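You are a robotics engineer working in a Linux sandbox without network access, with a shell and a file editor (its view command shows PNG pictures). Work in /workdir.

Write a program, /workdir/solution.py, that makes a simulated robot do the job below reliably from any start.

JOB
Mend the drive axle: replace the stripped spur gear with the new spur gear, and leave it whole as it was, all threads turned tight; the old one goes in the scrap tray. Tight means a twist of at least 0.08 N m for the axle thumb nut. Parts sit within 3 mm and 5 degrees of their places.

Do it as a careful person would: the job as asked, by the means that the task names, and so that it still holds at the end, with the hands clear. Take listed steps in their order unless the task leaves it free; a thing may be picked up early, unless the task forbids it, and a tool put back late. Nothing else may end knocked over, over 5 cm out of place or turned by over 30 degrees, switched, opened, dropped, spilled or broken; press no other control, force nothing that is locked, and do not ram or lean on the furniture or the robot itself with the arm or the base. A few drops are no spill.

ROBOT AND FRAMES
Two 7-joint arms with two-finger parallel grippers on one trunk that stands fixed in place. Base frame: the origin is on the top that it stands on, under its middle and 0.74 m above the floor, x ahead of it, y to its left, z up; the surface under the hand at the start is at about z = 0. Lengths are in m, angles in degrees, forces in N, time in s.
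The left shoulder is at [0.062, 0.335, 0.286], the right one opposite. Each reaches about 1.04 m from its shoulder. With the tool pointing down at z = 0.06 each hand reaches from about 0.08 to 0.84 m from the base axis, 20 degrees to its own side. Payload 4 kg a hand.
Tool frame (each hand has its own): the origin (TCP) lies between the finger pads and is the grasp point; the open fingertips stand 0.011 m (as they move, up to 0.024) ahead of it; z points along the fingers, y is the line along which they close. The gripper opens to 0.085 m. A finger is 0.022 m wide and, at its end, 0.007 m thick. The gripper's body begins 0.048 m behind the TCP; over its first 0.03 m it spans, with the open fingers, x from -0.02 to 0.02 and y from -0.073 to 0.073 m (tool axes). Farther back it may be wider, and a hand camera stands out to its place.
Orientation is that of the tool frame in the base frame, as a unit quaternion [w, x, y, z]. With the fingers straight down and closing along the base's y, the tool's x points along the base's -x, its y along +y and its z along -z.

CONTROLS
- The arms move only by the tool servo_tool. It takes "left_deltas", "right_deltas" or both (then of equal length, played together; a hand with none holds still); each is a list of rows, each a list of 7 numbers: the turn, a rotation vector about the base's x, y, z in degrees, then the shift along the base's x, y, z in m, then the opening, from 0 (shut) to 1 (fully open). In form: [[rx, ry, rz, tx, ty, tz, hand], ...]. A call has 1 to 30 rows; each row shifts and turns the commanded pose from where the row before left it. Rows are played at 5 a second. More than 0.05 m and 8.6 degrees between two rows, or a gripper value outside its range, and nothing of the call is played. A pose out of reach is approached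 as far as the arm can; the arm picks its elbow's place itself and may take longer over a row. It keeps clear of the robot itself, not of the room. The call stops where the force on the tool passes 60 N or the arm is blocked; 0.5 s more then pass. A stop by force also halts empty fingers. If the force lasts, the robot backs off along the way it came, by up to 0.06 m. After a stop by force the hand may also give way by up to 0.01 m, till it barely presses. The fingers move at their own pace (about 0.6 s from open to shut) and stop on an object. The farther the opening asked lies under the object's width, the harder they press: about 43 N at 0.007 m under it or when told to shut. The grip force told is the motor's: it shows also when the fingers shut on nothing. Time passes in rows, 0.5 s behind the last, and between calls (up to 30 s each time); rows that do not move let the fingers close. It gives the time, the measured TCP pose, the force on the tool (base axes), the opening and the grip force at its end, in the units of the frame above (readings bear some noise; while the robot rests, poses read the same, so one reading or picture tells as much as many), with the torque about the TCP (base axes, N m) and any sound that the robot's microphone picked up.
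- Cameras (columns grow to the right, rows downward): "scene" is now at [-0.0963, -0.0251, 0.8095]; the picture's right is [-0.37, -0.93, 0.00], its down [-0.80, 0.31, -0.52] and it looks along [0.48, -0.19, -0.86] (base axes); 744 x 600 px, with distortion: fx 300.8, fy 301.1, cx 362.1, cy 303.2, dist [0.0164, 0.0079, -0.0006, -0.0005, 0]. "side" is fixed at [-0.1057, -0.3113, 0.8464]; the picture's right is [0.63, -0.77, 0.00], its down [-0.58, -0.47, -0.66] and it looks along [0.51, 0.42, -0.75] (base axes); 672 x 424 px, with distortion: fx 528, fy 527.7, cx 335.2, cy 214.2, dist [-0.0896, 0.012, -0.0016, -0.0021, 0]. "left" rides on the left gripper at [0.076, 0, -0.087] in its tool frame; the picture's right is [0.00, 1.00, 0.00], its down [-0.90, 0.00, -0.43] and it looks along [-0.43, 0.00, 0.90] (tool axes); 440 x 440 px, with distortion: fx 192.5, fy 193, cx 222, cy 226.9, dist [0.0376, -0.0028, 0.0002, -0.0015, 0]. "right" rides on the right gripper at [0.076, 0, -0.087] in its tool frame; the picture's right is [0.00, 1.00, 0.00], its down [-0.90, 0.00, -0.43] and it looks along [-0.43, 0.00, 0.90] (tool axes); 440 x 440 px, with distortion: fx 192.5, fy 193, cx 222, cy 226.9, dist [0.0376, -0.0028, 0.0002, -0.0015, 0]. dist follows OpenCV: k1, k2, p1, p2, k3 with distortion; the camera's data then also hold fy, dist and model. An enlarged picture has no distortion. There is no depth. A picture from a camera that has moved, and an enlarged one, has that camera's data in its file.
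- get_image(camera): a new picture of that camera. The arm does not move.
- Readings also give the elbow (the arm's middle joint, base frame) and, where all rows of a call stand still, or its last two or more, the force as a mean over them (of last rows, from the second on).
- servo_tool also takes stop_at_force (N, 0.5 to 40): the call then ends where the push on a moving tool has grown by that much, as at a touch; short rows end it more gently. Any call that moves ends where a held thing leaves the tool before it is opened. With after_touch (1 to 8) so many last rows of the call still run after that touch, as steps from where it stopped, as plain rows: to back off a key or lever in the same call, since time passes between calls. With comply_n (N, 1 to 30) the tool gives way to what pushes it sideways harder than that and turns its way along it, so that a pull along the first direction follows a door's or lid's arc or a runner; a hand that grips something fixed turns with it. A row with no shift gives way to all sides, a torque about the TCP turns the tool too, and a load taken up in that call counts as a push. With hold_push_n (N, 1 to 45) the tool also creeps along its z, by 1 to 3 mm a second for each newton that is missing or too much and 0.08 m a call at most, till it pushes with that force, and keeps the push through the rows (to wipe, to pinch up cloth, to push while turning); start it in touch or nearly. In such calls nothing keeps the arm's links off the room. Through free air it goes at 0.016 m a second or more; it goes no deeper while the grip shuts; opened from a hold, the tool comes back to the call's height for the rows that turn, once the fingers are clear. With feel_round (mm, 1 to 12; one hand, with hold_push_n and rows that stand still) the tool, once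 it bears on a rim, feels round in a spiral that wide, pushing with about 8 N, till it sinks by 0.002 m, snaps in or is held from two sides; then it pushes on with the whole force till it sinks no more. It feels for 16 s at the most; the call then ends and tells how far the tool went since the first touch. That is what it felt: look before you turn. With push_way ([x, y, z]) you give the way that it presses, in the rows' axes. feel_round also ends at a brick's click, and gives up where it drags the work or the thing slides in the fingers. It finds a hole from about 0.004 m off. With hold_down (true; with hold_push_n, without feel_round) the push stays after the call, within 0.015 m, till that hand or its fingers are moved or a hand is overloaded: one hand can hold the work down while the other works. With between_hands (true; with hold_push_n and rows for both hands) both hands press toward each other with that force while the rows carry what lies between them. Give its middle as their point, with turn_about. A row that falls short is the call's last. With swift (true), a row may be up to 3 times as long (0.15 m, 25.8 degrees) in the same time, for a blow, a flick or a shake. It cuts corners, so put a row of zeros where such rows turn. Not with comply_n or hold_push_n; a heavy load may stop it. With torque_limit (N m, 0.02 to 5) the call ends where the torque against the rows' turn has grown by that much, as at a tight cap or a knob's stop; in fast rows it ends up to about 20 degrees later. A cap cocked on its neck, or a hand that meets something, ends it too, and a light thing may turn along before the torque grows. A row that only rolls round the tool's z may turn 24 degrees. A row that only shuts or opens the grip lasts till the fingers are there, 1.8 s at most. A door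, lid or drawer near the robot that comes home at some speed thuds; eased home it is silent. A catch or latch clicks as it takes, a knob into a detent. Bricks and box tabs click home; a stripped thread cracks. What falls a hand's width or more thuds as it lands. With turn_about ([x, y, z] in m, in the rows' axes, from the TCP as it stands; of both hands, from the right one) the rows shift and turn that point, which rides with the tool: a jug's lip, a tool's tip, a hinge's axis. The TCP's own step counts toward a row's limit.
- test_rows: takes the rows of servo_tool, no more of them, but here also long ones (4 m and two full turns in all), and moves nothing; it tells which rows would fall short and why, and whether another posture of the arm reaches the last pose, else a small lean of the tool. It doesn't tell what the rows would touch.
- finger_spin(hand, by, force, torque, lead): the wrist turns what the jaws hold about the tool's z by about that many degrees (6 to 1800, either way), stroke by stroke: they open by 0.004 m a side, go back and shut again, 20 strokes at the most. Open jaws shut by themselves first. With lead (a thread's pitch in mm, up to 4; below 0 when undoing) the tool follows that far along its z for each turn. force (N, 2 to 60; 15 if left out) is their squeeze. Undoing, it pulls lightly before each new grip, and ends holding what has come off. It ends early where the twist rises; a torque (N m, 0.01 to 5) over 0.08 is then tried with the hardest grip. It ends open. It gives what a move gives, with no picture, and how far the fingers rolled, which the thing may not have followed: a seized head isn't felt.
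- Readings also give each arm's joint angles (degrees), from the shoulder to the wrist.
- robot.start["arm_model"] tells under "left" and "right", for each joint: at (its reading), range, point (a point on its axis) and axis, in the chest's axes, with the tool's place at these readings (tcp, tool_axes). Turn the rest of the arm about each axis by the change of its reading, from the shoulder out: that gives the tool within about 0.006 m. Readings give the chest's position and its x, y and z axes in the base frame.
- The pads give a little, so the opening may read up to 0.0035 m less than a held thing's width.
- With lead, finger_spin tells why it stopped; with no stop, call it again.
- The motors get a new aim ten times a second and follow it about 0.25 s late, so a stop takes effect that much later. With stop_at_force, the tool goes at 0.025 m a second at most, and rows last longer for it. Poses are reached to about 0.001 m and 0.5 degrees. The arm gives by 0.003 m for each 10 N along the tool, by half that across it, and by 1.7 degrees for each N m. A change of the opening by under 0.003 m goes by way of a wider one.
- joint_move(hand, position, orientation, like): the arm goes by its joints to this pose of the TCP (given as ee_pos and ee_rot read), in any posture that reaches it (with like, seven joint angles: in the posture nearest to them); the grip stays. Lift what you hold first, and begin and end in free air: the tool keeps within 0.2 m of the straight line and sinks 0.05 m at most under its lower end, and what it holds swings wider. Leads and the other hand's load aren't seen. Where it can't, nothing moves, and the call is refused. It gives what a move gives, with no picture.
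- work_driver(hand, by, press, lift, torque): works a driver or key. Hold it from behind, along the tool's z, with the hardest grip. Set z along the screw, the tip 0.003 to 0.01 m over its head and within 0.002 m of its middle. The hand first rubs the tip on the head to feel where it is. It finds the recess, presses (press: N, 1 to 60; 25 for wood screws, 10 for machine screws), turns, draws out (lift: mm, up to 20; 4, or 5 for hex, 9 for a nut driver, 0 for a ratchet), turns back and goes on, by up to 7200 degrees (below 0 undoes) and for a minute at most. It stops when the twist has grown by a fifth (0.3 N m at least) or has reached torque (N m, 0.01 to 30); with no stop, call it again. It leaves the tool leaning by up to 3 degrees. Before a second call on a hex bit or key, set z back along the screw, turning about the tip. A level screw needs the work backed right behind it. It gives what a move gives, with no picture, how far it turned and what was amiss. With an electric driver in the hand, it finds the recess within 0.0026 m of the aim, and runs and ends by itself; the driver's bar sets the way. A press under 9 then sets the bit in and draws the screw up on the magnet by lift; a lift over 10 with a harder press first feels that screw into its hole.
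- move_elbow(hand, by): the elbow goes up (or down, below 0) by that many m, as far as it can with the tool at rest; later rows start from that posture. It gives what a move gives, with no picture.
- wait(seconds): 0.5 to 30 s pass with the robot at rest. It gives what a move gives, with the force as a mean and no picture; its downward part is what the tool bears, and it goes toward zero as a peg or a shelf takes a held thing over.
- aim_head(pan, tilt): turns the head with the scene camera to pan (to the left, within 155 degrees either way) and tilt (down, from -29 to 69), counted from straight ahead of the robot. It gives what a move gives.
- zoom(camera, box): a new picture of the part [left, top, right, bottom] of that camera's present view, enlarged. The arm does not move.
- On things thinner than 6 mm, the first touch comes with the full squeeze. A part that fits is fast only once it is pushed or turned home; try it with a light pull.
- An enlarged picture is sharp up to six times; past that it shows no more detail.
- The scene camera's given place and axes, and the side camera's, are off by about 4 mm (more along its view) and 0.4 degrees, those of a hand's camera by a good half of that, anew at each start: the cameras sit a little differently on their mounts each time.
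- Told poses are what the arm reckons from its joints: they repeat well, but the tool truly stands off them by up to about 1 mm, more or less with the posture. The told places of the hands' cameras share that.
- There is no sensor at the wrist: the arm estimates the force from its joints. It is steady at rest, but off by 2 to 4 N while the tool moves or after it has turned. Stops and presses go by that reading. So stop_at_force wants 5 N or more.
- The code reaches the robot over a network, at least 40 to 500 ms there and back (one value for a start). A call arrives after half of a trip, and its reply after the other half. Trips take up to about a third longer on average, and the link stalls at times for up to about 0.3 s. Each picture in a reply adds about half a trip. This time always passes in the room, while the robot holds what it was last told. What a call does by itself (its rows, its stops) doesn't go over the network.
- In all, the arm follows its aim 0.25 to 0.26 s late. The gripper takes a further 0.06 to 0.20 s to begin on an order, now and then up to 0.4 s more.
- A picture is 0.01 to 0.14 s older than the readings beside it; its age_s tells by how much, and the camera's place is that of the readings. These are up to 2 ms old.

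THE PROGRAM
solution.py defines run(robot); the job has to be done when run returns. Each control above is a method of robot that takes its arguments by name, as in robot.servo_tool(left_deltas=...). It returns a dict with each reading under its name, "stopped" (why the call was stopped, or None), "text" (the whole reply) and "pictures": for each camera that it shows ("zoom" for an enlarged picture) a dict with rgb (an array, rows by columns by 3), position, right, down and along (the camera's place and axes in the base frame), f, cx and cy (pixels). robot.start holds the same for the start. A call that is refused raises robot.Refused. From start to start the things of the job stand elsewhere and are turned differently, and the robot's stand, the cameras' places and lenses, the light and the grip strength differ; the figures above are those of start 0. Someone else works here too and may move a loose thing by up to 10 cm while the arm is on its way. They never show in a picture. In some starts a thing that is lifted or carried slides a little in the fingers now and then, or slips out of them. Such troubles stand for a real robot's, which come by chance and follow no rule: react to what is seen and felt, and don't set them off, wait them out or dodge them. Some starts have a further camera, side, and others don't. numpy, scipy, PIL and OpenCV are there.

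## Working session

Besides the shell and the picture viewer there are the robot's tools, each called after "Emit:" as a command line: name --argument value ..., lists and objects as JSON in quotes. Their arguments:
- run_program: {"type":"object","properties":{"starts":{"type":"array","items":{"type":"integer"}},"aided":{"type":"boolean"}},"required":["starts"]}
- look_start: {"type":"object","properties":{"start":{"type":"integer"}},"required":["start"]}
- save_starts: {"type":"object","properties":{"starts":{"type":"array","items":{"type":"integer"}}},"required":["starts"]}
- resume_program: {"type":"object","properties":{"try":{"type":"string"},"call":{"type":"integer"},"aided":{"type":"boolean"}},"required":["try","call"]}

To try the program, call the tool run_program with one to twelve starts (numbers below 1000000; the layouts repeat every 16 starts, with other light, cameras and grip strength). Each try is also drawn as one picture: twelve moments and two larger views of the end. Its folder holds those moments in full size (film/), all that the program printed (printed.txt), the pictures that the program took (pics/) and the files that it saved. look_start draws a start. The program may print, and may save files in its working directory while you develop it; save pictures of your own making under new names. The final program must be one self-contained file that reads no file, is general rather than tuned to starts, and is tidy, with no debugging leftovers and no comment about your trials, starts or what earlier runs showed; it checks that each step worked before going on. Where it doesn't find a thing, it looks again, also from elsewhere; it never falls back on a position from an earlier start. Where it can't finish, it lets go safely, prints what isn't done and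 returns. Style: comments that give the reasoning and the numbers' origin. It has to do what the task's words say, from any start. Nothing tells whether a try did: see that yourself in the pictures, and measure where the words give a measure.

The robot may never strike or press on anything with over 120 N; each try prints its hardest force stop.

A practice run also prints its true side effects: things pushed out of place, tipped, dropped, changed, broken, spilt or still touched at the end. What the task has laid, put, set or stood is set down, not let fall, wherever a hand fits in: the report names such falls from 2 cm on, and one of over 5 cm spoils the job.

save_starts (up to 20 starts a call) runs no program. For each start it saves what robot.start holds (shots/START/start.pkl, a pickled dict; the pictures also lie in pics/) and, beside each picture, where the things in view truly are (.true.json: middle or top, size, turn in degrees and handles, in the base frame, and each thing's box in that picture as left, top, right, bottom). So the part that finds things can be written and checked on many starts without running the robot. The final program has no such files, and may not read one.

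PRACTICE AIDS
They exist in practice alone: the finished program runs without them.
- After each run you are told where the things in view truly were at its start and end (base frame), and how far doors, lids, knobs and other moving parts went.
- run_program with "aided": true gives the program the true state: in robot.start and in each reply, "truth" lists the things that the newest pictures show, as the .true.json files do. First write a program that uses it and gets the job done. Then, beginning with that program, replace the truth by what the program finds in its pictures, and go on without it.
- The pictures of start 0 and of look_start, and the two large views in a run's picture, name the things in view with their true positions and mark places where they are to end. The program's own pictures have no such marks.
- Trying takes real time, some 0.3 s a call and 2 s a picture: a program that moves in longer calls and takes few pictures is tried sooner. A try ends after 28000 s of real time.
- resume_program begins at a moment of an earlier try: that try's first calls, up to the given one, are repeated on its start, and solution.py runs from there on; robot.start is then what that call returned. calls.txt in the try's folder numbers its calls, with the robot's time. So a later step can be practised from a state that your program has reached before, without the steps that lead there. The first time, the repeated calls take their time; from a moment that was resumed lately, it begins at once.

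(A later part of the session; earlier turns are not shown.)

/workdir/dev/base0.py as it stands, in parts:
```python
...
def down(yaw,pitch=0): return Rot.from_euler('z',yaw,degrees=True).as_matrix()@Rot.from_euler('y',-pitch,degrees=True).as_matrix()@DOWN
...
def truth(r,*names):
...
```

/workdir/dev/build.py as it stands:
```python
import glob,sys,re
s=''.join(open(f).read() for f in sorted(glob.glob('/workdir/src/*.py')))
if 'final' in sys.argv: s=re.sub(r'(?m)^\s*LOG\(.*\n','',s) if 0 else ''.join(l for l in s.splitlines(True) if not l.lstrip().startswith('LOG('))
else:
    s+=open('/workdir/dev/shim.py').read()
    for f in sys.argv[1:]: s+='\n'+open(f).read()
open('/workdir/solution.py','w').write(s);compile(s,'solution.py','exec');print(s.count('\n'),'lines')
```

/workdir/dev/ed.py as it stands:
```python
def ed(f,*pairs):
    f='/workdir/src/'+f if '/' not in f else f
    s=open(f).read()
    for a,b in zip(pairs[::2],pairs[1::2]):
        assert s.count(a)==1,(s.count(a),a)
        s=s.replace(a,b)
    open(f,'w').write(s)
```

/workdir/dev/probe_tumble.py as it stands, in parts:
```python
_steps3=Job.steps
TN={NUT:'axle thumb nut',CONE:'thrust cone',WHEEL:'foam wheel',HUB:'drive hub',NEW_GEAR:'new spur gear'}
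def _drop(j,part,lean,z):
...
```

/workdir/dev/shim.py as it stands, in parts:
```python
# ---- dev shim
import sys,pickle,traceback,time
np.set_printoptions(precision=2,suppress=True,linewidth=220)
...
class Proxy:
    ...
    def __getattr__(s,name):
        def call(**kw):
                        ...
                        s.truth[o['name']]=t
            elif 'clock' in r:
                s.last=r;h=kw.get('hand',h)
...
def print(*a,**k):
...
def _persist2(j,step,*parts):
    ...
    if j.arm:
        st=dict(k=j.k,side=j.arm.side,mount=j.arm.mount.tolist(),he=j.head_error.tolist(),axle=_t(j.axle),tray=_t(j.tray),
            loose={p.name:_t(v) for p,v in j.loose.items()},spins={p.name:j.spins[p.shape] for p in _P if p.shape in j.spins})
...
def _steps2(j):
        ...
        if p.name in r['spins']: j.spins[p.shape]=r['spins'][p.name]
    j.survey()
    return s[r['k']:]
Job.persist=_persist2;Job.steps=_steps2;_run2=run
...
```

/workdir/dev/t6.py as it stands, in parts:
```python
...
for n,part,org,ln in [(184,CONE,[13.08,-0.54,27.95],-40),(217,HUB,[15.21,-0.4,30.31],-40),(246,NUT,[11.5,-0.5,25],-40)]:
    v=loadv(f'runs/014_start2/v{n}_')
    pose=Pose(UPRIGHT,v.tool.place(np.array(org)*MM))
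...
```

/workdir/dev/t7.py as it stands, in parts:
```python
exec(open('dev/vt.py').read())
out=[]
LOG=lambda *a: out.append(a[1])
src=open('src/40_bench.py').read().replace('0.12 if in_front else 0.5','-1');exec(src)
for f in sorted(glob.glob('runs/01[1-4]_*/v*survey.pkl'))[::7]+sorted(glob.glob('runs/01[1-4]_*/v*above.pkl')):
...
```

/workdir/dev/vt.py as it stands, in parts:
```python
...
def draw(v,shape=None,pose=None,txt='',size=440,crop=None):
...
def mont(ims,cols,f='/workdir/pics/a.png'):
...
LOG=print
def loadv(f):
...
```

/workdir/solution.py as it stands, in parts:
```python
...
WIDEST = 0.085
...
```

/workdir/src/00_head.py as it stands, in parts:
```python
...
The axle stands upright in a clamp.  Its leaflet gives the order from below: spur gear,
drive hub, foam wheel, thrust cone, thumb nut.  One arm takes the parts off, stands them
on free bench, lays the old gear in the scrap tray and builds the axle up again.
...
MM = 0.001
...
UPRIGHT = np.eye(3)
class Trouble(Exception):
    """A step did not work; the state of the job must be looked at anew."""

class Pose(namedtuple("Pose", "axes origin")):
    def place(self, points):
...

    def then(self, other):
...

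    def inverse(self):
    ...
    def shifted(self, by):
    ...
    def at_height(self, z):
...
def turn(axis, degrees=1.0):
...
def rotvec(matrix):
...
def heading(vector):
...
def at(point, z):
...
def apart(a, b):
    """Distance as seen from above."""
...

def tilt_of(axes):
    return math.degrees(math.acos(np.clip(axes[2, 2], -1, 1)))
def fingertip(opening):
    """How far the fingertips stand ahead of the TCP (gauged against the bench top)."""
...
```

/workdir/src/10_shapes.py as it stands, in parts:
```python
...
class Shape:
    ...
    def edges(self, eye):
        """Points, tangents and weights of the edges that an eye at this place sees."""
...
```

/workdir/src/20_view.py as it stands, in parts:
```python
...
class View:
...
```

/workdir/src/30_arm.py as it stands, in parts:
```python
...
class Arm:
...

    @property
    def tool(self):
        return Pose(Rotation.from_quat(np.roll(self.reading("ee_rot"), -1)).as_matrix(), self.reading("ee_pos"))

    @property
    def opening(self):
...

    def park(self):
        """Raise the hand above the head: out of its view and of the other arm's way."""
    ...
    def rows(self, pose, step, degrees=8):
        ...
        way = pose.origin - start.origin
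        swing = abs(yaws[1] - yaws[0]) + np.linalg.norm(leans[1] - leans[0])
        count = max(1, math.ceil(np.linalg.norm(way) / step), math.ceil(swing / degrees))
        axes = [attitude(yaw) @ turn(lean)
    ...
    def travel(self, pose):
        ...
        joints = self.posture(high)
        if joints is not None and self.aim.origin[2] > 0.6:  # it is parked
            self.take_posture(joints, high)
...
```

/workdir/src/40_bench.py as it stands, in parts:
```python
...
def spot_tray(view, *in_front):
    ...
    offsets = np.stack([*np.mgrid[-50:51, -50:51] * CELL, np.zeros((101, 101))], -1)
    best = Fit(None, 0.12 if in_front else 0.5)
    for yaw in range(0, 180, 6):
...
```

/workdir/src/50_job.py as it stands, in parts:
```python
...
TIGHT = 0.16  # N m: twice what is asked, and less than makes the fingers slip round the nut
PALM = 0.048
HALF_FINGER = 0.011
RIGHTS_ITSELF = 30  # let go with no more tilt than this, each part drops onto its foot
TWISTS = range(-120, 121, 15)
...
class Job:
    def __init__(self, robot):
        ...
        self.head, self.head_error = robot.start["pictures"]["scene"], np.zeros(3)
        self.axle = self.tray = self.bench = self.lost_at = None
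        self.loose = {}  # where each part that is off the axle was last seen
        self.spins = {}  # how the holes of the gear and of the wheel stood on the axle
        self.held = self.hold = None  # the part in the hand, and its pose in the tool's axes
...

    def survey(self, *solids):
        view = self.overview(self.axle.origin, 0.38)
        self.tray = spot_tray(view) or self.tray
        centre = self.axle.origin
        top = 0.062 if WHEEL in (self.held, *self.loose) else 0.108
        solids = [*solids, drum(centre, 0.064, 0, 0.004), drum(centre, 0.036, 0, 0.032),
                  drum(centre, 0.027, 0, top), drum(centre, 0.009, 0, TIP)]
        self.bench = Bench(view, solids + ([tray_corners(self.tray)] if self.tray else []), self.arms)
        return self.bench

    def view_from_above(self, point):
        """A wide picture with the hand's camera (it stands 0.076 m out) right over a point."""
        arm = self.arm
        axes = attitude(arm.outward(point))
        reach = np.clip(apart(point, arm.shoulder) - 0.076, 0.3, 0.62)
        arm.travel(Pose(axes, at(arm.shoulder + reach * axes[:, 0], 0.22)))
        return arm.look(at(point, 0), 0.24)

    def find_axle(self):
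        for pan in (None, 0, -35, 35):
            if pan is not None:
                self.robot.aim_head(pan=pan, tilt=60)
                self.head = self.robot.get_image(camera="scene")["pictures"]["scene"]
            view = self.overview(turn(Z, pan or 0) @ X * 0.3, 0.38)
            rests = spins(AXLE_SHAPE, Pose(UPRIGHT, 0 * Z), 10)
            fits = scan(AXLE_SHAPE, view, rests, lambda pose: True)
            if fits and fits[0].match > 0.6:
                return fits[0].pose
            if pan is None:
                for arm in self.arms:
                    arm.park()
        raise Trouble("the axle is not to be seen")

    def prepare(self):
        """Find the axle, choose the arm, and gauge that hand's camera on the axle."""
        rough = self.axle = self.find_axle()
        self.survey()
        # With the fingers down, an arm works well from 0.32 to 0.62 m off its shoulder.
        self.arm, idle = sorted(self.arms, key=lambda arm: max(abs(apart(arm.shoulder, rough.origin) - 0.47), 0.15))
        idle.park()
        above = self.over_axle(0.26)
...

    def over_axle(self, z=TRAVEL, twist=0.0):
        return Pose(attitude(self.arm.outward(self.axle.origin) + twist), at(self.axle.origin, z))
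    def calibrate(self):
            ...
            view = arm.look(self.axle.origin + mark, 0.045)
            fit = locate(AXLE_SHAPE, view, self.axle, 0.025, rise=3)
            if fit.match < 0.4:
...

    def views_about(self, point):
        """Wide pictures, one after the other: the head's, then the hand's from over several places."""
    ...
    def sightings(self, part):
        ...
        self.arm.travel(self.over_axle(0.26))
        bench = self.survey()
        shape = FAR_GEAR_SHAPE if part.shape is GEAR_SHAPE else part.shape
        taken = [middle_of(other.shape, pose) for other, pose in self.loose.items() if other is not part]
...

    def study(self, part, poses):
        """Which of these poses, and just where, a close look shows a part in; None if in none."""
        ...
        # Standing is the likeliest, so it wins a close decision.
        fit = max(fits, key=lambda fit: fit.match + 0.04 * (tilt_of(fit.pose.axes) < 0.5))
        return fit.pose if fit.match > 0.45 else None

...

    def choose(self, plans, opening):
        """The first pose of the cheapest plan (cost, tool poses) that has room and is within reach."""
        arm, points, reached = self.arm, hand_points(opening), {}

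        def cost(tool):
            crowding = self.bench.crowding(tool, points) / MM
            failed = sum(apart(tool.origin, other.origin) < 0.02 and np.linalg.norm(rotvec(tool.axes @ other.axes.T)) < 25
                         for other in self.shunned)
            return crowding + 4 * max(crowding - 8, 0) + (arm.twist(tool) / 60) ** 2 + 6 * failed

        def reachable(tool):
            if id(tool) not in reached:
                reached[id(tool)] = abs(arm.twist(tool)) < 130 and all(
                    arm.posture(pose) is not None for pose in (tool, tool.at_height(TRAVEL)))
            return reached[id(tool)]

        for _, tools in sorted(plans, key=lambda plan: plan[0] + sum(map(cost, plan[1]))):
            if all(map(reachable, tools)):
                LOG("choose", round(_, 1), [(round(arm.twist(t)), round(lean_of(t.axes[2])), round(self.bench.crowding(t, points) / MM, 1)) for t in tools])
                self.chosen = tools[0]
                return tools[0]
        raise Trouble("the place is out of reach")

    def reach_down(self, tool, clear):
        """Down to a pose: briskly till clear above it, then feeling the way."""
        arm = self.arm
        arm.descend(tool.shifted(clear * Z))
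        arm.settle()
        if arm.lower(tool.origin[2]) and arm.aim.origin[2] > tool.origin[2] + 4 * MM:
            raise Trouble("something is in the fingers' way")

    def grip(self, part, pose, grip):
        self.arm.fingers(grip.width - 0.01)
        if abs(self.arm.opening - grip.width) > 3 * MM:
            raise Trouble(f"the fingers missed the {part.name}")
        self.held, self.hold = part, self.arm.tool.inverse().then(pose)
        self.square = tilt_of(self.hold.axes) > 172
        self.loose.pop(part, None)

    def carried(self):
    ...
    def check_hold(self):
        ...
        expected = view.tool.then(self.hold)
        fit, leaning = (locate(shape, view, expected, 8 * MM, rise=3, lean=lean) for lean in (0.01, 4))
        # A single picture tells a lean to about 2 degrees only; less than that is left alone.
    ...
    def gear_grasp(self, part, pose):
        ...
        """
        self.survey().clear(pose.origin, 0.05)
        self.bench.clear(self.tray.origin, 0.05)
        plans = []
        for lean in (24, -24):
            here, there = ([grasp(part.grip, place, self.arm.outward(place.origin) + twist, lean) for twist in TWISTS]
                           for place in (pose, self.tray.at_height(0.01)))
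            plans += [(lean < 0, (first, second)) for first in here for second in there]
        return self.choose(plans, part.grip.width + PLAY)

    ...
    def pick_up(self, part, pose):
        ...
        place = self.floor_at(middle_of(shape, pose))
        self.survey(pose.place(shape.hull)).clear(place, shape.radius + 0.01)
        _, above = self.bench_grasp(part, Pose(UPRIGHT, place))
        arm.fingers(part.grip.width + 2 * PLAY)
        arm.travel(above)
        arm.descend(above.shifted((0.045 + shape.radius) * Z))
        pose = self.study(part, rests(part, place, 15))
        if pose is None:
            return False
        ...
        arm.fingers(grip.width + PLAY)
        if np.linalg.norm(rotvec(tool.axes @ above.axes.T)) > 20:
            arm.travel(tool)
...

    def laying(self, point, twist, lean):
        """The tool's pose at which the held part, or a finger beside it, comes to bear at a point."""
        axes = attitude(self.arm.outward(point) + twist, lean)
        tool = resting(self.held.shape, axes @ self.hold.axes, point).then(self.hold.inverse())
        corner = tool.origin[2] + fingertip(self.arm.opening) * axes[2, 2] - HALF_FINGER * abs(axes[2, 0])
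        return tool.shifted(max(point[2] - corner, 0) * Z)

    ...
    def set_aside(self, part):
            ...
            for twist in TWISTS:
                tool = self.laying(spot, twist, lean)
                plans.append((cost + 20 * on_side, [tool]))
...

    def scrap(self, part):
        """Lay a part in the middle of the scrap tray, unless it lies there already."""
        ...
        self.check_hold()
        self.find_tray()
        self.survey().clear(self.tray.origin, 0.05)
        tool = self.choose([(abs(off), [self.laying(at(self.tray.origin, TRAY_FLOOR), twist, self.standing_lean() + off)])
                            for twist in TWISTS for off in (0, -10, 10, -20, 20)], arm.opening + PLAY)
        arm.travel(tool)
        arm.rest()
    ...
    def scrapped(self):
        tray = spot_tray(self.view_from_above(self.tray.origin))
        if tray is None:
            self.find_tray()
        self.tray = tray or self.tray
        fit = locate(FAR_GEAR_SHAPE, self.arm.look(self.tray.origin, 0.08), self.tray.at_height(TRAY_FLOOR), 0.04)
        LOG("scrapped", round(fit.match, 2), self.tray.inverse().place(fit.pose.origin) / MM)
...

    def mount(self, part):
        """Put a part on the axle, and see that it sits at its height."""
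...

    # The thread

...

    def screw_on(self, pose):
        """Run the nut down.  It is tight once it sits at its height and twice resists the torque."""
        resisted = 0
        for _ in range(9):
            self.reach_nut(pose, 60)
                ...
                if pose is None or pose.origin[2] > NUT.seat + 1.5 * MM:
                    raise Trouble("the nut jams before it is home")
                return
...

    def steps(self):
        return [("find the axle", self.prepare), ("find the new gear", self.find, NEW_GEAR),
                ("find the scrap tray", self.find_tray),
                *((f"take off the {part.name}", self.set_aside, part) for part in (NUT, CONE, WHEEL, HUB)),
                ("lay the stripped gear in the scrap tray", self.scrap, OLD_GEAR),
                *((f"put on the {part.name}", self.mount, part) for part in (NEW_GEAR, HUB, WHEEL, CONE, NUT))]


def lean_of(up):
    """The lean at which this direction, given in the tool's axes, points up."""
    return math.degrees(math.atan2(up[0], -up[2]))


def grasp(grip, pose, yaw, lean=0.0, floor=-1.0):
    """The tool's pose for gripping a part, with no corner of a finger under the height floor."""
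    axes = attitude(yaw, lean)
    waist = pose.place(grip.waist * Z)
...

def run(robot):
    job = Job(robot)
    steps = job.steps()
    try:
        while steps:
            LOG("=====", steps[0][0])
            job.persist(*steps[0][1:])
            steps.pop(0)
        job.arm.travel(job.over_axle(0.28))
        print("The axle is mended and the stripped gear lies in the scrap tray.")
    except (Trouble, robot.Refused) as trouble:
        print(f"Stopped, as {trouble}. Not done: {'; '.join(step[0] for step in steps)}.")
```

```bash
cd /workdir; cat > /tmp/e.py <<'E'
exec(open('dev/ed.py').read())
import re
ed('40_bench.py','0.12 if in_front else 0.5','0.15 if in_front else 0.35')
s=open('src/50_job.py').read()
def sub(a,b,new):
    global s
    i=s.index(a);j=s.index(b,i);s=s[:i]+new+s[j:]
sub('    def survey(self','    def over_axle','''    def survey(self, *solids):
        view = self.overview(self.centre, WIDE)
        self.tray = spot_tray(view) or self.tray
        centre = self.axle.origin
        top = 0.062 if WHEEL in (self.held, *self.loose) else 0.108
        solids = [*solids, drum(centre, 0.064, 0, 0.004), drum(centre, 0.036, 0, 0.032),
                  drum(centre, 0.027, 0, top), drum(centre, 0.009, 0, TIP)]
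        self.bench = Bench(view, solids + ([tray_corners(self.tray)] if self.tray else []), self.arms, self.bench)
        return view

    def view_from_above(self, point):
        """A wide picture with the hand's camera (it stands 0.076 m out) right over a point."""
        arm = self.arm
        axes = attitude(arm.outward(point))
        reach = np.clip(apart(point, arm.shoulder) - 0.076, 0.3, 0.62)
        pose = Pose(axes, at(arm.shoulder + reach * axes[:, 0], 0.22))
        arm.travel(self.over_axle(0.26) if self.bench.bars(self.axle.origin, pose, arm.opening) else pose)
        return arm.look(at(point, 0), 0.24)

    def find_axle(self):
        for pan in (0, -40, 40):
            self.robot.aim_head(pan=pan, tilt=62)
            self.head = self.robot.get_image(camera="scene")["pictures"]["scene"]
            fits = scan(AXLE_SHAPE, self.overview(turn(Z, pan) @ X * 0.3, WIDE))
            if fits and fits[0].match > 0.65:
                return fits[0].pose
        raise Trouble("the axle is not to be seen")

    def prepare(self):
        """Find the axle, choose the arm, and gauge that hand's camera on the axle."""
        for arm in self.arms:
            arm.park()
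        self.axle = self.find_axle()
        self.centre = self.axle.origin
        self.first_view = self.survey()
        # With the fingers down, an arm works well from 0.32 to 0.62 m off its shoulder.
        self.arm = min(self.arms, key=lambda arm: max(abs(apart(arm.shoulder, self.centre) - 0.47), 0.15))
        self.arm.travel(self.over_axle(0.22))
        self.calibrate()
        self.head_error = self.head_error + self.axle.origin - self.centre
        self.first_view.eye = self.first_view.told.origin + self.head_error

''')
s=s.replace('0.025, rise=3)','0.025, level=False)').replace('8 * MM, rise=3, lean=lean)','8 * MM, False, lean)')
sub('    def views_about','    def study','''    def views_about(self, point, first=None):
        """Wide pictures, one after the other: the head's, then the hand's from over several places."""
        if first is None:
            self.arm.park()
        yield first or self.survey()
        yield self.view_from_above(point)
        for bearing in (0, 90, 270, 180):
            way = turn(Z, heading(self.axle.origin) + bearing) @ X
            yield self.view_from_above(self.axle.origin + way * (0.15 if bearing % 180 else 0.04))

    def floor_at(self, point):
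        return at(point, TRAY_FLOOR if self.tray and in_tray(self.tray, point) else 0)

    def sightings(self, part, first=None):
        """The places on the bench where wide pictures seem to show a part, as they turn up.

        A standing part is known by its edges.  One that has fallen over is just a patch of its
        size and colour; the head's picture tells which patches are new since the start.
        """
        last = at(self.loose.get(part, self.lost_at or self.axle).origin, 0)
        shape = FAR_GEAR_SHAPE if part.shape is GEAR_SHAPE else part.shape
        taken = [middle_of(other.shape, pose) for other, pose in self.loose.items() if other is not part]
        for view in self.views_about(last, first):
            def possible(pose):
                free = all(apart(pose.origin, point) > 0.012 for point in taken)
                return (free and apart(pose.origin, self.axle.origin) > 0.025
                        and self.bench.unknown[cells(pose.origin)] < 0.1 and has_colour(part, view, pose))

            def likely(pose):  # further off lie the small parts of other jobs
                return possible(pose) and (shape.radius > 0.01 or apart(pose.origin, self.axle.origin) < 0.28)

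            standing = [pose for pose, match in scan(shape, view, likely) if match > 0.7]
            fallen = (filter(possible, patches(shape, view, view.marks(self.first_view))) if view.tool is None
                      else filter(likely, patches(shape, view, view.marks())))
            for pose in standing[:2] + sorted(fallen, key=lambda pose: apart(pose.origin, last))[:4]:
                if possible(pose):
                    LOG("sighted", part.name, (pose.origin / MM).round(), len(standing))
                    taken.append(pose.origin)
                    yield pose
        raise Trouble(f"the {part.name} is not to be seen")

    def find_tray(self, first):
        for view in self.views_about(self.tray.origin if self.tray else self.axle.origin, first):
            tray = spot_tray(view)
            if tray:
                self.tray = tray
                return
        raise Trouble("the scrap tray is not to be seen")

    def take_stock(self):
        """Nothing is taken apart before the new gear and the tray are known to be there."""
        self.find_tray(self.first_view)
        self.loose[NEW_GEAR] = next(self.sightings(NEW_GEAR, self.first_view))

''')
sub('    def choose','    def grip(','''    def choose(self, plans, opening):
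        """The first pose of the cheapest plan (cost, tool poses) that has room and is within reach."""
        arm, known = self.arm, {}

        def cost(tool):
            crowding = self.bench.crowding(tool, opening) / MM
            failed = sum(apart(tool.origin, other.origin) < 0.02 and swing(tool, other) < 25 for other in self.shunned)
            return crowding + 4 * max(crowding - 8, 0) + (arm.twist(tool) / 60) ** 2 + 6 * failed

        def possible(tool):
            if id(tool) not in known:
                known[id(tool)] = not self.bench.bars(arm.aim.origin, tool, opening) and arm.reaches(tool)
            return known[id(tool)]

        if arm.parked:
            arm.travel(self.over_axle())
        for _, tools in sorted(plans, key=lambda plan: plan[0] + sum(map(cost, plan[1]))):
            if all(map(possible, tools)):
                LOG("choose", round(_, 1), [(round(arm.twist(t)), round(lean_of(t.axes[2])), round(self.bench.crowding(t, opening) / MM, 1)) for t in tools], len(known))
                self.chosen = tools[0]
                return tools[0]
        raise OutOfReach("the place is out of reach")

    def descend(self, tool):
        """Down through free air; a hand that leans or has little room goes by feel."""
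        if tilt_of(tool.axes) > 150 and not self.bench.crowding(tool, self.arm.opening):
            self.arm.move(tool, 0.025)
        elif self.arm.move(tool, 5 * MM, 12):
            raise Trouble("something is in the hand's way")

    def reach_down(self, tool, clear):
        """Down to a pose: briskly till clear above it, then feeling the way."""
        arm = self.arm
        self.descend(tool.shifted(clear * Z))
        arm.settle()
        if arm.lower(tool.origin[2]) and arm.aim.origin[2] > tool.origin[2] + 4 * MM:
            raise Trouble("something is in the fingers' way")

''')
s=s.replace('arm.descend(','self.descend(')
sub('    def mount(','    # The thread','''    def seated(self, part, level):
        pose = self.on_axle(part)
        return pose is not None and pose.origin[2] < level + 2.5 * MM

    def mount(self, part):
        """Put a part on the axle, and see that it sits at its height."""
        level = THREAD_START if part is NUT else part.seat
        if self.held or part in self.loose or not self.seated(part, level):
            for _ in range(6):
                self.fetch(part)
                if self.square:
                    break
                self.set_aside(part)
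            else:
                raise Trouble(f"the {part.name} cannot be stood up")
            self.slide_on(level)
            self.release()
            if not self.seated(part, level):
                raise Trouble(f"the {part.name} is not seated")
        if part is NUT:
            self.screw_on()

''')
open('src/50_job.py','w').write(s)
ed('50_job.py',
'PALM = 0.048\n','PALM = 0.048\nWIDE = 0.38  # the head surveys the bench this far round the axle\n',
'self.axle = self.tray = self.bench = self.lost_at = None\n','self.axle = self.tray = self.bench = self.lost_at = None\n        self.centre = self.first_view = None  # where the head\'s wide pictures aim, and the first of them\n',
'''        self.survey().clear(pose.origin, 0.05)
''','''        self.survey()
        self.bench.clear(pose.origin, 0.05)
''',
'''        self.survey(pose.place(shape.hull)).clear(place, shape.radius + 0.01)
        _, above = self.bench_grasp(part, Pose(UPRIGHT, place))
''','''        self.survey(pose.place(shape.hull))
        self.bench.clear(place, shape.radius + 0.01)
        try:
            _, above = self.bench_grasp(part, Pose(UPRIGHT, place))
        except OutOfReach:
            return False
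''',
'if np.linalg.norm(rotvec(tool.axes @ above.axes.T)) > 20:','if swing(tool, above) > 20:',
'''        bench = self.survey()
        cost =''','''        self.survey()
        bench = self.bench
        cost =''',
'''        self.find_tray()
        self.survey().clear(self.tray.origin, 0.05)
''','''        self.find_tray(self.survey())
        self.bench.clear(self.tray.origin, 0.05)
''',
'''        tray = spot_tray(self.view_from_above(self.tray.origin))
        if tray is None:
            self.find_tray()
        self.tray = tray or self.tray
''','''        self.find_tray(self.view_from_above(self.tray.origin))
''',
'''    def screw_on(self, pose):
        """Run the nut down.  It is tight once it sits at its height and twice resists the torque."""
        resisted = 0
''','''    def screw_on(self):
        """Run the nut down.  It is tight once it sits at its height and twice resists the torque."""
        pose, resisted = self.on_axle(NUT), 0
''',
'''                    raise Trouble("the nut jams before it is home")''','''                    self.fetch(NUT)
                    raise Trouble("the nut jammed before it was home")''')
ed('00_head.py','''class Pose(''','''class OutOfReach(Trouble):
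    """No way of holding the hand gets it there."""


class Pose(''','''def tilt_of(axes):''','''def swing(a, b):
    """The angle between two poses."""
    return np.linalg.norm(rotvec(a.axes @ b.axes.T))


def tilt_of(axes):''')
ed('30_arm.py','if joints is not None and self.aim.origin[2] > 0.6:  # it is parked','if joints is not None and self.parked:',
'''    def park(self):''','''    @property
    def parked(self):
        return self.aim.origin[2] > 0.6

    def park(self):''',
'''        swing = abs(yaws[1] - yaws[0]) + np.linalg.norm(leans[1] - leans[0])''','''        angle = abs(yaws[1] - yaws[0]) + np.linalg.norm(leans[1] - leans[0])''','math.ceil(swing / degrees)','math.ceil(angle / degrees)')
ed('dev/shim.py',"            elif 'clock' in r:","            elif name=='test_rows':\n                s.n-=0\n                if 'short' in r['text']: LOG(f'  #{s.n} test',r['text'][:150])\n            elif 'clock' in r:",
"st=dict(k=j.k,","st=dict(k=j.k,centre=j.centre.tolist(),first=base64.b64encode(cv2.imencode('.jpg',j.first_view.rgb,[1,95])[1]).decode(),",
"import sys,pickle","import base64,sys,pickle",
"    j.survey()\n","    j.centre=np.array(r['centre']);v=j.survey();j.first_view=View(dict(rgb=cv2.imdecode(np.frombuffer(base64.b64decode(r['first']),'uint8'),1),f=v.f,cx=v.centre[0],cy=v.centre[1],position=v.eye,right=v.axes[:,0],down=v.axes[:,1],along=v.axes[:,2]))\n")
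E
python /tmp/e.py; python dev/build.py; cat > dev/t8.py <<'E'
exec(open('dev/vt.py').read())
class A:
    def rest(s): pass
    def look(s,*a): return s.v
j=Job.__new__(Job);j.arm=A();ims=[]
TN={NUT:'axle thumb nut',CONE:'thrust cone',WHEEL:'foam wheel',HUB:'drive hub',NEW_GEAR:'new spur gear'}
for n,p in [(196,CONE),(199,CONE),(202,CONE),(229,HUB),(232,HUB),(235,HUB)]:
    v=j.arm.v=loadv(f'runs/014_start2/v{n}_');t=time.time()
    c=at(v.truth[TN[p]]['centre'],0);pose=j.study(p,rests(p,c+[.004,-.003,0],15));print(time.time()-t,middle_of(p.shape,pose)/MM,v.truth[TN[p]])
v=loadv('runs/014_start2/v246_');f=locate(NUT_SHAPE,v,Pose(UPRIGHT,v.tool.place(np.array([9.72,0,26.8])*MM)),8*MM,False);print(f.match,v.tool.inverse().then(f.pose).origin/MM)
ims.append(draw(v,NUT_SHAPE,f.pose,crop=130))
for n in (225,242,268,292):
    v=j.arm.v=loadv(f'runs/013_start14/v{n}_');c=at(v.on_level(v.size/2,0.007),0);j.study(CONE,rests(CONE,c,15))
a=loadv('runs/013_start14/v187_');b=loadv('runs/013_start14/v218_')
m=b.marks(a);print([p.origin for p in patches(CONE_SHAPE,b,m)]);ims.append(cv2.cvtColor(m.astype('uint8')*255,8))
b=loadv('runs/014_start2/v205_');m=b.marks();print([(p.origin,has_colour(CONE,b,p)) for p in patches(CONE_SHAPE,b,m)]);ims.append(cv2.cvtColor(m.astype('uint8')*255,8))
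mont(ims,3)
E
python dev/t8.py
```

```text
1477 lines
pick thrust cone [(0.91, 180, 56), (0.46, 90, -132), (0.37, 90, -45), (0.44, 90, -143), (0.47, 0, -126)]
0.3207523822784424 [  69.07 -146.15    6.9 ] {'name': 'thrust cone', 'centre': [0.069, -0.146, 0.007], 'size': [0.015, 0.015, 0.014], 'yaw': 57.0, 'tilt': 180, 'foot_top_z': [0.0, 0.014]}
pick thrust cone [(0.91, 180, 44), (0.49, 0, -99), (0.47, 90, -93), (0.48, 90, -81), (0.4, 90, -166)]
0.3178441524505615 [  69.41 -146.35    6.9 ] {'name': 'thrust cone', 'centre': [0.069, -0.146, 0.007], 'size': [0.015, 0.015, 0.014], 'yaw': 57.0, 'tilt': 180, 'foot_top_z': [0.0, 0.014]}
pick thrust cone [(0.83, 180, -174), (0.46, 0, -25), (0.39, 90, 121), (0.4, 90, 151), (0.36, 90, 166)]
0.3250458240509033 [  69.6  -146.05    6.9 ] {'name': 'thrust cone', 'centre': [0.069, -0.146, 0.007], 'size': [0.015, 0.015, 0.014], 'yaw': 57.0, 'tilt': 180, 'foot_top_z': [0.0, 0.014]}
pick drive hub [(0.85, 118, 27), (0.85, 118, 27), (0.85, 118, 28), (0.34, 180, -165), (0.25, 0, -144)]
0.41401124000549316 [ -31.74 -159.72    9.02] {'name': 'drive hub', 'centre': [-0.032, -0.16, 0.009], 'size': [0.027, 0.027, 0.019], 'yaw': 79.0, 'tilt': 117, 'foot_top_z': [-0.012, 0.03]}
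pick drive hub [(0.82, 118, 28), (0.81, 118, 28), (0.38, 118, 40), (0.26, 180, 40), (0.23, 0, 180)]
0.40548229217529297 [ -31.55 -160.04    9.02] {'name': 'drive hub', 'centre': [-0.032, -0.16, 0.009], 'size': [0.027, 0.027, 0.019], 'yaw': 79.0, 'tilt': 117, 'foot_top_z': [-0.012, 0.03]}
pick drive hub [(0.76, 118, 28), (0.25, 118, 16), (0.26, 118, 165), (0.22, 180, 175), (0.19, 0, 49)]
0.422213077545166 [ -31.82 -160.2     9.03] {'name': 'drive hub', 'centre': [-0.032, -0.16, 0.009], 'size': [0.027, 0.027, 0.019], 'yaw': 79.0, 'tilt': 117, 'foot_top_z': [-0.012, 0.03]}
0.6915250378329306 [ 9.49  1.29 27.28]
pick thrust cone [(0.32, 90, -136), (0.37, 90, 44), (0.24, 90, -162), (0.14, 180, 62), (0.12, 0, 143)]
pick thrust cone [(0.32, 90, 44), (0.31, 90, -118), (0.3, 90, 27), (0.28, 180, -85), (0.22, 0, -6)]
pick thrust cone [(0.39, 90, 44), (0.29, 90, -135), (0.26, 90, 36), (0.28, 180, 149), (0.15, 0, -30)]
pick thrust cone [(0.45, 90, 45), (0.35, 90, -134), (0.37, 90, 37), (0.26, 180, -32), (0.17, 0, -94)]
[array([0.63, 0.02, 0.  ]), array([0.51, 0.08, 0.  ]), array([0.46, 0.06, 0.  ]), array([0.39, 0.1 , 0.  ]), array([0.35, 0.08, 0.  ]), array([ 0.32, -0.08,  0.  ]), array([ 0.25, -0.13,  0.  ]), array([0.22, 0.47, 0.  ]), array([0.18, 0.46, 0.  ]), array([ 0.19, -0.04,  0.  ]), array([0.18, 0.48, 0.  ]), array([ 0.19, -0.29,  0.  ]), array([0.16, 0.34, 0.  ]), array([ 0.17, -0.01,  0.  ]), array([0.15, 0.41, 0.  ]), array([ 0.16, -0.03,  0.  ]), array([0.11, 0.36, 0.  ]), array([0.11, 0.34, 0.  ])]
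[(array([ 0.03, -0.26,  0.  ]), np.True_), (array([ 0.05, -0.22,  0.  ]), np.True_), (array([ 0.05, -0.19,  0.  ]), np.True_), (array([ 0.16, -0.14,  0.  ]), np.False_), (array([ 0.1 , -0.15,  0.  ]), np.True_), (array([-0.12, -0.02,  0.  ]), np.True_), (array([ 0.07, -0.01,  0.  ]), np.True_), (array([-0.25,  0.05,  0.  ]), np.False_), (array([0.24, 0.35, 0.  ]), np.True_)]
```

View /workdir/pics/a.png

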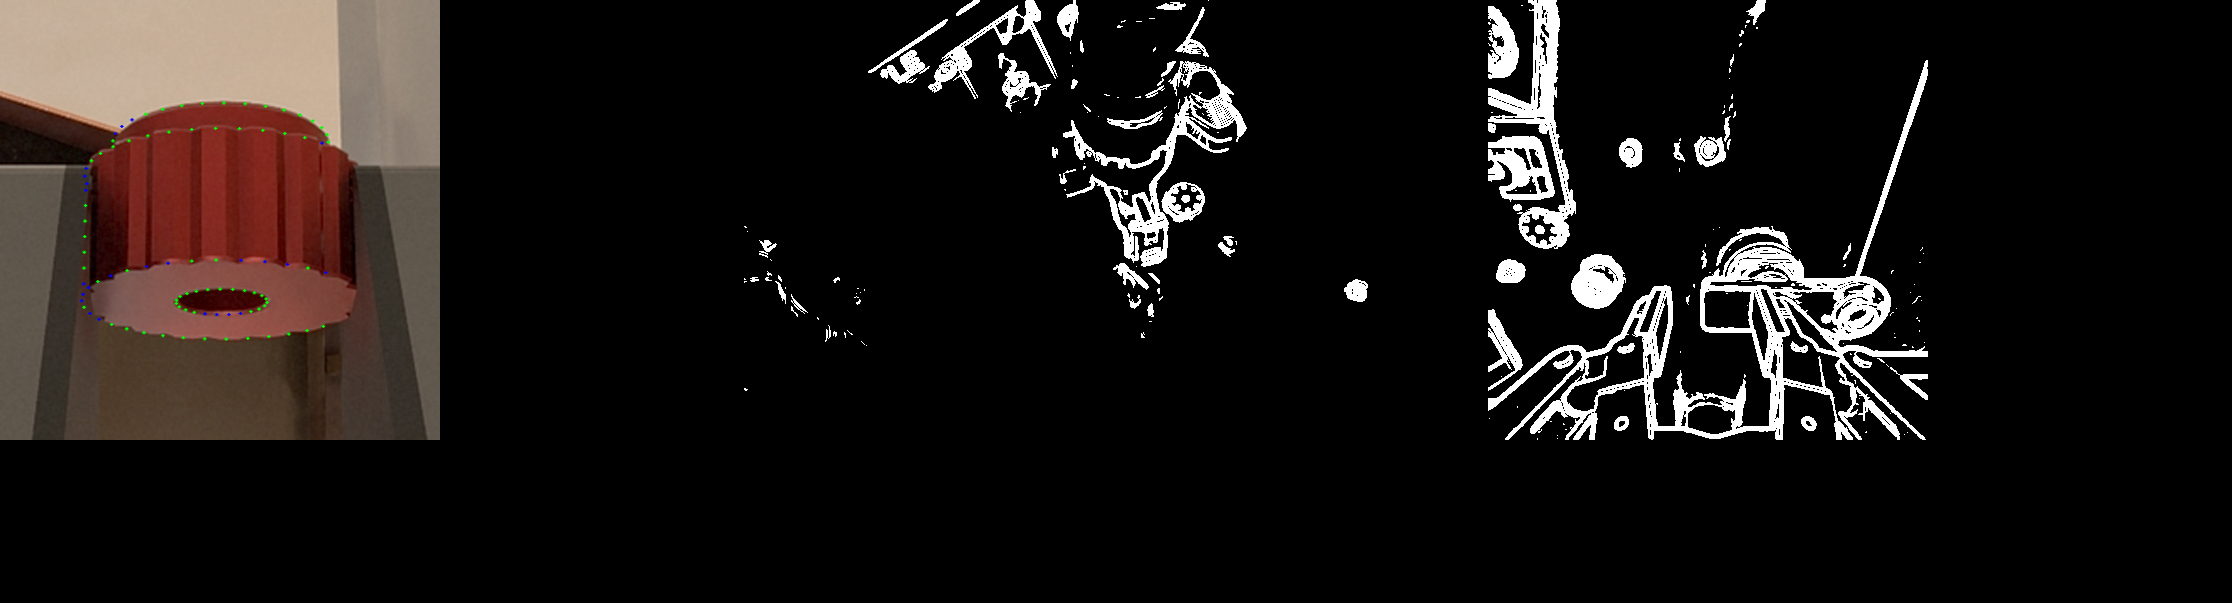

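```bash
cd /workdir; cat > /tmp/e.py <<'E'
exec(open('dev/ed.py').read())
s=open('src/50_job.py').read()
def sub(a,b,new):
    global s
    i=s.index(a);j=s.index(b,i) if b else len(s);s=s[:i]+new+s[j:]
sub('    def view_from_above','    def find_axle','''    def view_from_above(self, point):
        """A wide picture with the hand's camera right over a point, or else from over the axle."""
        arm = self.arm
        ways = (attitude(arm.outward(point) + twist) for twist in (0, 60, -60, 110, -110))
        poses = (Pose(axes, at(point - axes @ arm.camera.origin, 0.22)) for axes in ways)
        arm.travel(next(filter(self.accessible, poses), self.over_axle(0.26)))
        return arm.look(at(point, 0), 0.24)

    def accessible(self, tool, opening=WIDEST):
        if self.arm.parked:
            self.arm.travel(self.over_axle())
        return not self.bench.bars(self.arm.aim.origin, tool, opening) and self.arm.reaches(tool)

''')
sub('    def steps(self)','def lean_of','''    def steps(self):
        return [("find the axle", self.prepare), ("find the new gear and the scrap tray", self.take_stock),
                *((f"take off the {part.name}", self.set_aside, part) for part in (NUT, CONE, WHEEL, HUB)),
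                ("lay the stripped gear in the scrap tray", self.scrap, OLD_GEAR),
                *((f"put on the {part.name}", self.mount, part) for part in (NEW_GEAR, HUB, WHEEL, CONE, NUT)),
                ("see that the stripped gear is still in the tray", self.scrap, OLD_GEAR)]

    def withdraw(self):
        if self.held:
            self.set_aside(self.held)
        if self.arm:
            self.recover()
            self.arm.rise(0.28)


''')
sub('def run(robot)',None,'''def run(robot):
    job = Job(robot)
    steps = job.steps()
    try:
        while steps:
            LOG("=====", steps[0][0])
            job.persist(*steps[0][1:])
            steps.pop(0)
        print("The axle is mended and the stripped gear lies in the scrap tray.")
    except (Trouble, robot.Refused) as trouble:
        print(f"Stopped, as {trouble}. Not done: {'; '.join(step[0] for step in steps)}.")
    try:
        job.persist(job.withdraw)
    except (Trouble, robot.Refused) as trouble:
        print(f"The hand is not clear, as {trouble}.")
''')
open('src/50_job.py','w').write(s)
ed('50_job.py',
'not self.bench.bars(arm.aim.origin, tool, opening) and arm.reaches(tool)\n            return known','self.accessible(tool, opening)\n            return known',
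'''        if arm.parked:
            arm.travel(self.over_axle())
        for _, tools''','''        for _, tools''',
'''        fit = max(fits, key=lambda fit: fit.match + 0.04 * (tilt_of(fit.pose.axes) < 0.5))
        return fit.pose if fit.match > 0.45 else None''','''        fit = max((Fit(pose, match + 0.06 * (tilt_of(pose.axes) < 0.5)) for pose, match in fits), key=lambda fit: fit.match)
        return fit.pose if fit.match > 0.52 else None''',
'''            here, there = ([grasp(part.grip, place, self.arm.outward(place.origin) + twist, lean) for twist in TWISTS]
                           for place in (pose, self.tray.at_height(0.01)))
            plans += [(lean < 0, (first, second)) for first in here for second in there]
''','''            here = [grasp(part.grip, pose, self.arm.outward(pose.origin) + twist, lean) for twist in TWISTS]
            there = self.tray_plans(part, here[0].inverse().then(pose))
            plans += [(cost + (lean < 0), [first, second]) for first in here for cost, [second] in there]
''',
'''    def laying(self, point, twist, lean):
        """The tool's pose at which the held part, or a finger beside it, comes to bear at a point."""
        axes = attitude(self.arm.outward(point) + twist, lean)
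        tool = resting(self.held.shape, axes @ self.hold.axes, point).then(self.hold.inverse())
        corner = tool.origin[2] + fingertip(self.arm.opening) * axes[2, 2] - HALF_FINGER * abs(axes[2, 0])
''','''    def laying(self, part, hold, point, twist, lean):
        """The tool's pose at which a part so held, or a finger beside it, comes to bear at a point."""
        axes = attitude(self.arm.outward(point) + twist, lean)
        tool = resting(part.shape, axes @ hold.axes, point).then(hold.inverse())
        corner = tool.origin[2] + fingertip(part.grip.width) * axes[2, 2] - HALF_FINGER * abs(axes[2, 0])
''',
'self.laying(spot, twist, lean)','self.laying(part, self.hold, spot, twist, lean)',
'''    def scrap(self, part):''','''    def tray_plans(self, part, hold):
        """Flat and in the middle is best, but close to the shoulder the arm needs some leeway."""
        middle = at(self.tray.origin, TRAY_FLOOR)
        out = turn(Z, self.arm.outward(middle)) @ X * MM
        return [(abs(off) + shift / 3, [self.laying(part, hold, middle + shift * out, twist, lean_of(hold.axes[:, 2]) + off)])
                for twist in TWISTS for off in (0, -10, 10, -20, 20) for shift in (0, 12)]

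    def scrap(self, part):''',
'''        tool = self.choose([(abs(off), [self.laying(at(self.tray.origin, TRAY_FLOOR), twist, self.standing_lean() + off)])
                            for twist in TWISTS for off in (0, -10, 10, -20, 20)], arm.opening + PLAY)
''','''        tool = self.choose(self.tray_plans(part, self.hold), arm.opening + PLAY)
''',
'''        for _, tools in sorted(plans, key=lambda plan: plan[0] + sum(map(cost, plan[1]))):''',
'''        costs = {id(tool): tool for _, tools in plans for tool in tools}
        costs = {key: cost(tool) for key, tool in costs.items()}
        for _, tools in sorted(plans, key=lambda plan: plan[0] + sum(costs[id(tool)] for tool in plan[1])):''')
E
python /tmp/e.py; python dev/build.py
```

```text
1497 lines
```

Emit:
run_program --starts '[6,3]' --aided true

```text
start 6: the program ran to its end; ended at 975 s after 466 calls; force stops 0; side effects: none; picture: runs/015_start6/film.png
truly, at the start (base frame, m): new spur gear middle [0.228, -0.254, 0.005], turned 69.0 degrees; foam wheel middle [0.175, 0.005, 0.089], turned -45.0 degrees; thrust cone middle [0.175, 0.005, 0.109], turned -45.0 degrees; axle thumb nut middle [0.175, 0.005, 0.122], turned -45.0 degrees; stripped spur gear middle [0.175, 0.005, 0.055], turned -45.0 degrees; scrap top [0.072, 0.136, 0.004], turned -42.0 degrees; drive axle leaflet middle [0.364, 0.165, 0.133], turned -47.0 degrees; blue pit towel middle [0.585, -0.386, 0.021], its own corners [[0.533, -0.385, 0.001], [0.574, -0.498, 0.002], [0.695, -0.284, 0.001], [0.517, -0.302, 0.001]], 26% lying open; folded club t-shirt middle [0.362, -0.547, 0.031], turned -44.0 degrees; folded club t-shirt middle [0.361, -0.542, 0.01], turned -46.0 degrees
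truly, at the end (base frame, m): new spur gear middle [0.175, 0.005, 0.055], turned 45.0 degrees; foam wheel middle [0.174, 0.006, 0.089], turned -104.0 degrees; thrust cone middle [0.175, 0.005, 0.109], turned -60.0 degrees; axle thumb nut middle [0.175, 0.005, 0.122], turned 168.0 degrees; stripped spur gear middle [0.073, 0.136, 0.009], turned -45.0 degrees; scrap top [0.072, 0.136, 0.004], turned -42.0 degrees; scrap tray middle [0.072, 0.136, 0.013], turned -42.0 degrees; upper wishbone middle [-0.082, 0.266, 0.004], turned -49.0 degrees; lower wishbone middle [-0.164, 0.226, 0.023], turned -42.0 degrees; cross brace middle [-0.041, 0.341, 0.004], turned -40.0 degrees; right steering block middle [-0.147, 0.328, 0.009], turned -50.0 degrees; riser block middle [-0.225, 0.284, 0.004], turned -41.0 degrees; kingpin spring middle [-0.101, 0.387, 0.006], turned -45.0 degrees; bumper plate middle [-0.029, 0.402, 0.004], turned -48.0 degrees; drive axle leaflet middle [0.364, 0.165, 0.133], turned -47.0 degrees; thumb nut middle [-0.274, 0.313, 0.006], turned -45.0 degrees
The axle is mended and the stripped gear lies in the scrap tray.

start 3: the program ran to its end; ended at 1229 s after 645 calls; force stops 0; side effects: none; picture: runs/015_start3/film.png
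truly, at the start (base frame, m): new spur gear middle [0.35, -0.268, 0.005], turned 35.0 degrees; foam wheel middle [0.327, -0.07, 0.089], turned -90.0 degrees; thrust cone middle [0.327, -0.07, 0.109], turned -90.0 degrees; axle thumb nut middle [0.327, -0.07, 0.122], turned -90.0 degrees; stripped spur gear middle [0.327, -0.07, 0.055], turned -90.0 degrees; scrap top [0.347, 0.095, 0.004], turned -87.0 degrees; drive axle leaflet middle [0.561, 0.039, 0.133], turned -85.0 degrees; scrap tray middle [0.347, 0.095, 0.013], turned -87.0 degrees; upper wishbone middle [0.33, 0.296, 0.004], turned -94.0 degrees; cross brace middle [0.412, 0.32, 0.004], turned -85.0 degrees
truly, at the end (base frame, m): new spur gear middle [0.327, -0.07, 0.055], turned -40.0 degrees; foam wheel middle [0.328, -0.07, 0.089], turned -151.0 degrees; thrust cone middle [0.327, -0.07, 0.109], turned -89.0 degrees; axle thumb nut middle [0.327, -0.07, 0.122], turned -56.0 degrees; stripped spur gear middle [0.346, 0.097, 0.009], turned -56.0 degrees; scrap top [0.347, 0.096, 0.004], turned -87.0 degrees; scrap tray middle [0.347, 0.096, 0.013], turned -87.0 degrees; upper wishbone middle [0.33, 0.296, 0.004], turned -94.0 degrees; lower wishbone middle [0.243, 0.326, 0.023], turned -87.0 degrees; drive axle leaflet middle [0.561, 0.039, 0.133], turned -85.0 degrees; cross brace middle [0.412, 0.32, 0.004], turned -85.0 degrees; right steering block middle [0.328, 0.386, 0.009], turned -95.0 degrees; riser block middle [0.242, 0.41, 0.004], turned -86.0 degrees; kingpin spring middle [0.402, 0.395, 0.006], turned -90.0 degrees; bumper plate middle [0.464, 0.355, 0.004], turned -93.0 degrees; thumb nut middle [0.227, 0.465, 0.006], turned -90.0 degrees
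Trying again: the arm did not get there (stopped in row 9 (left hand): the held thing left the tool; the commanded pose is now the measured one).
Trying again: the thumb nut sits askew in the fingers.
The axle is mended and the stripped gear lies in the scrap tray.
```

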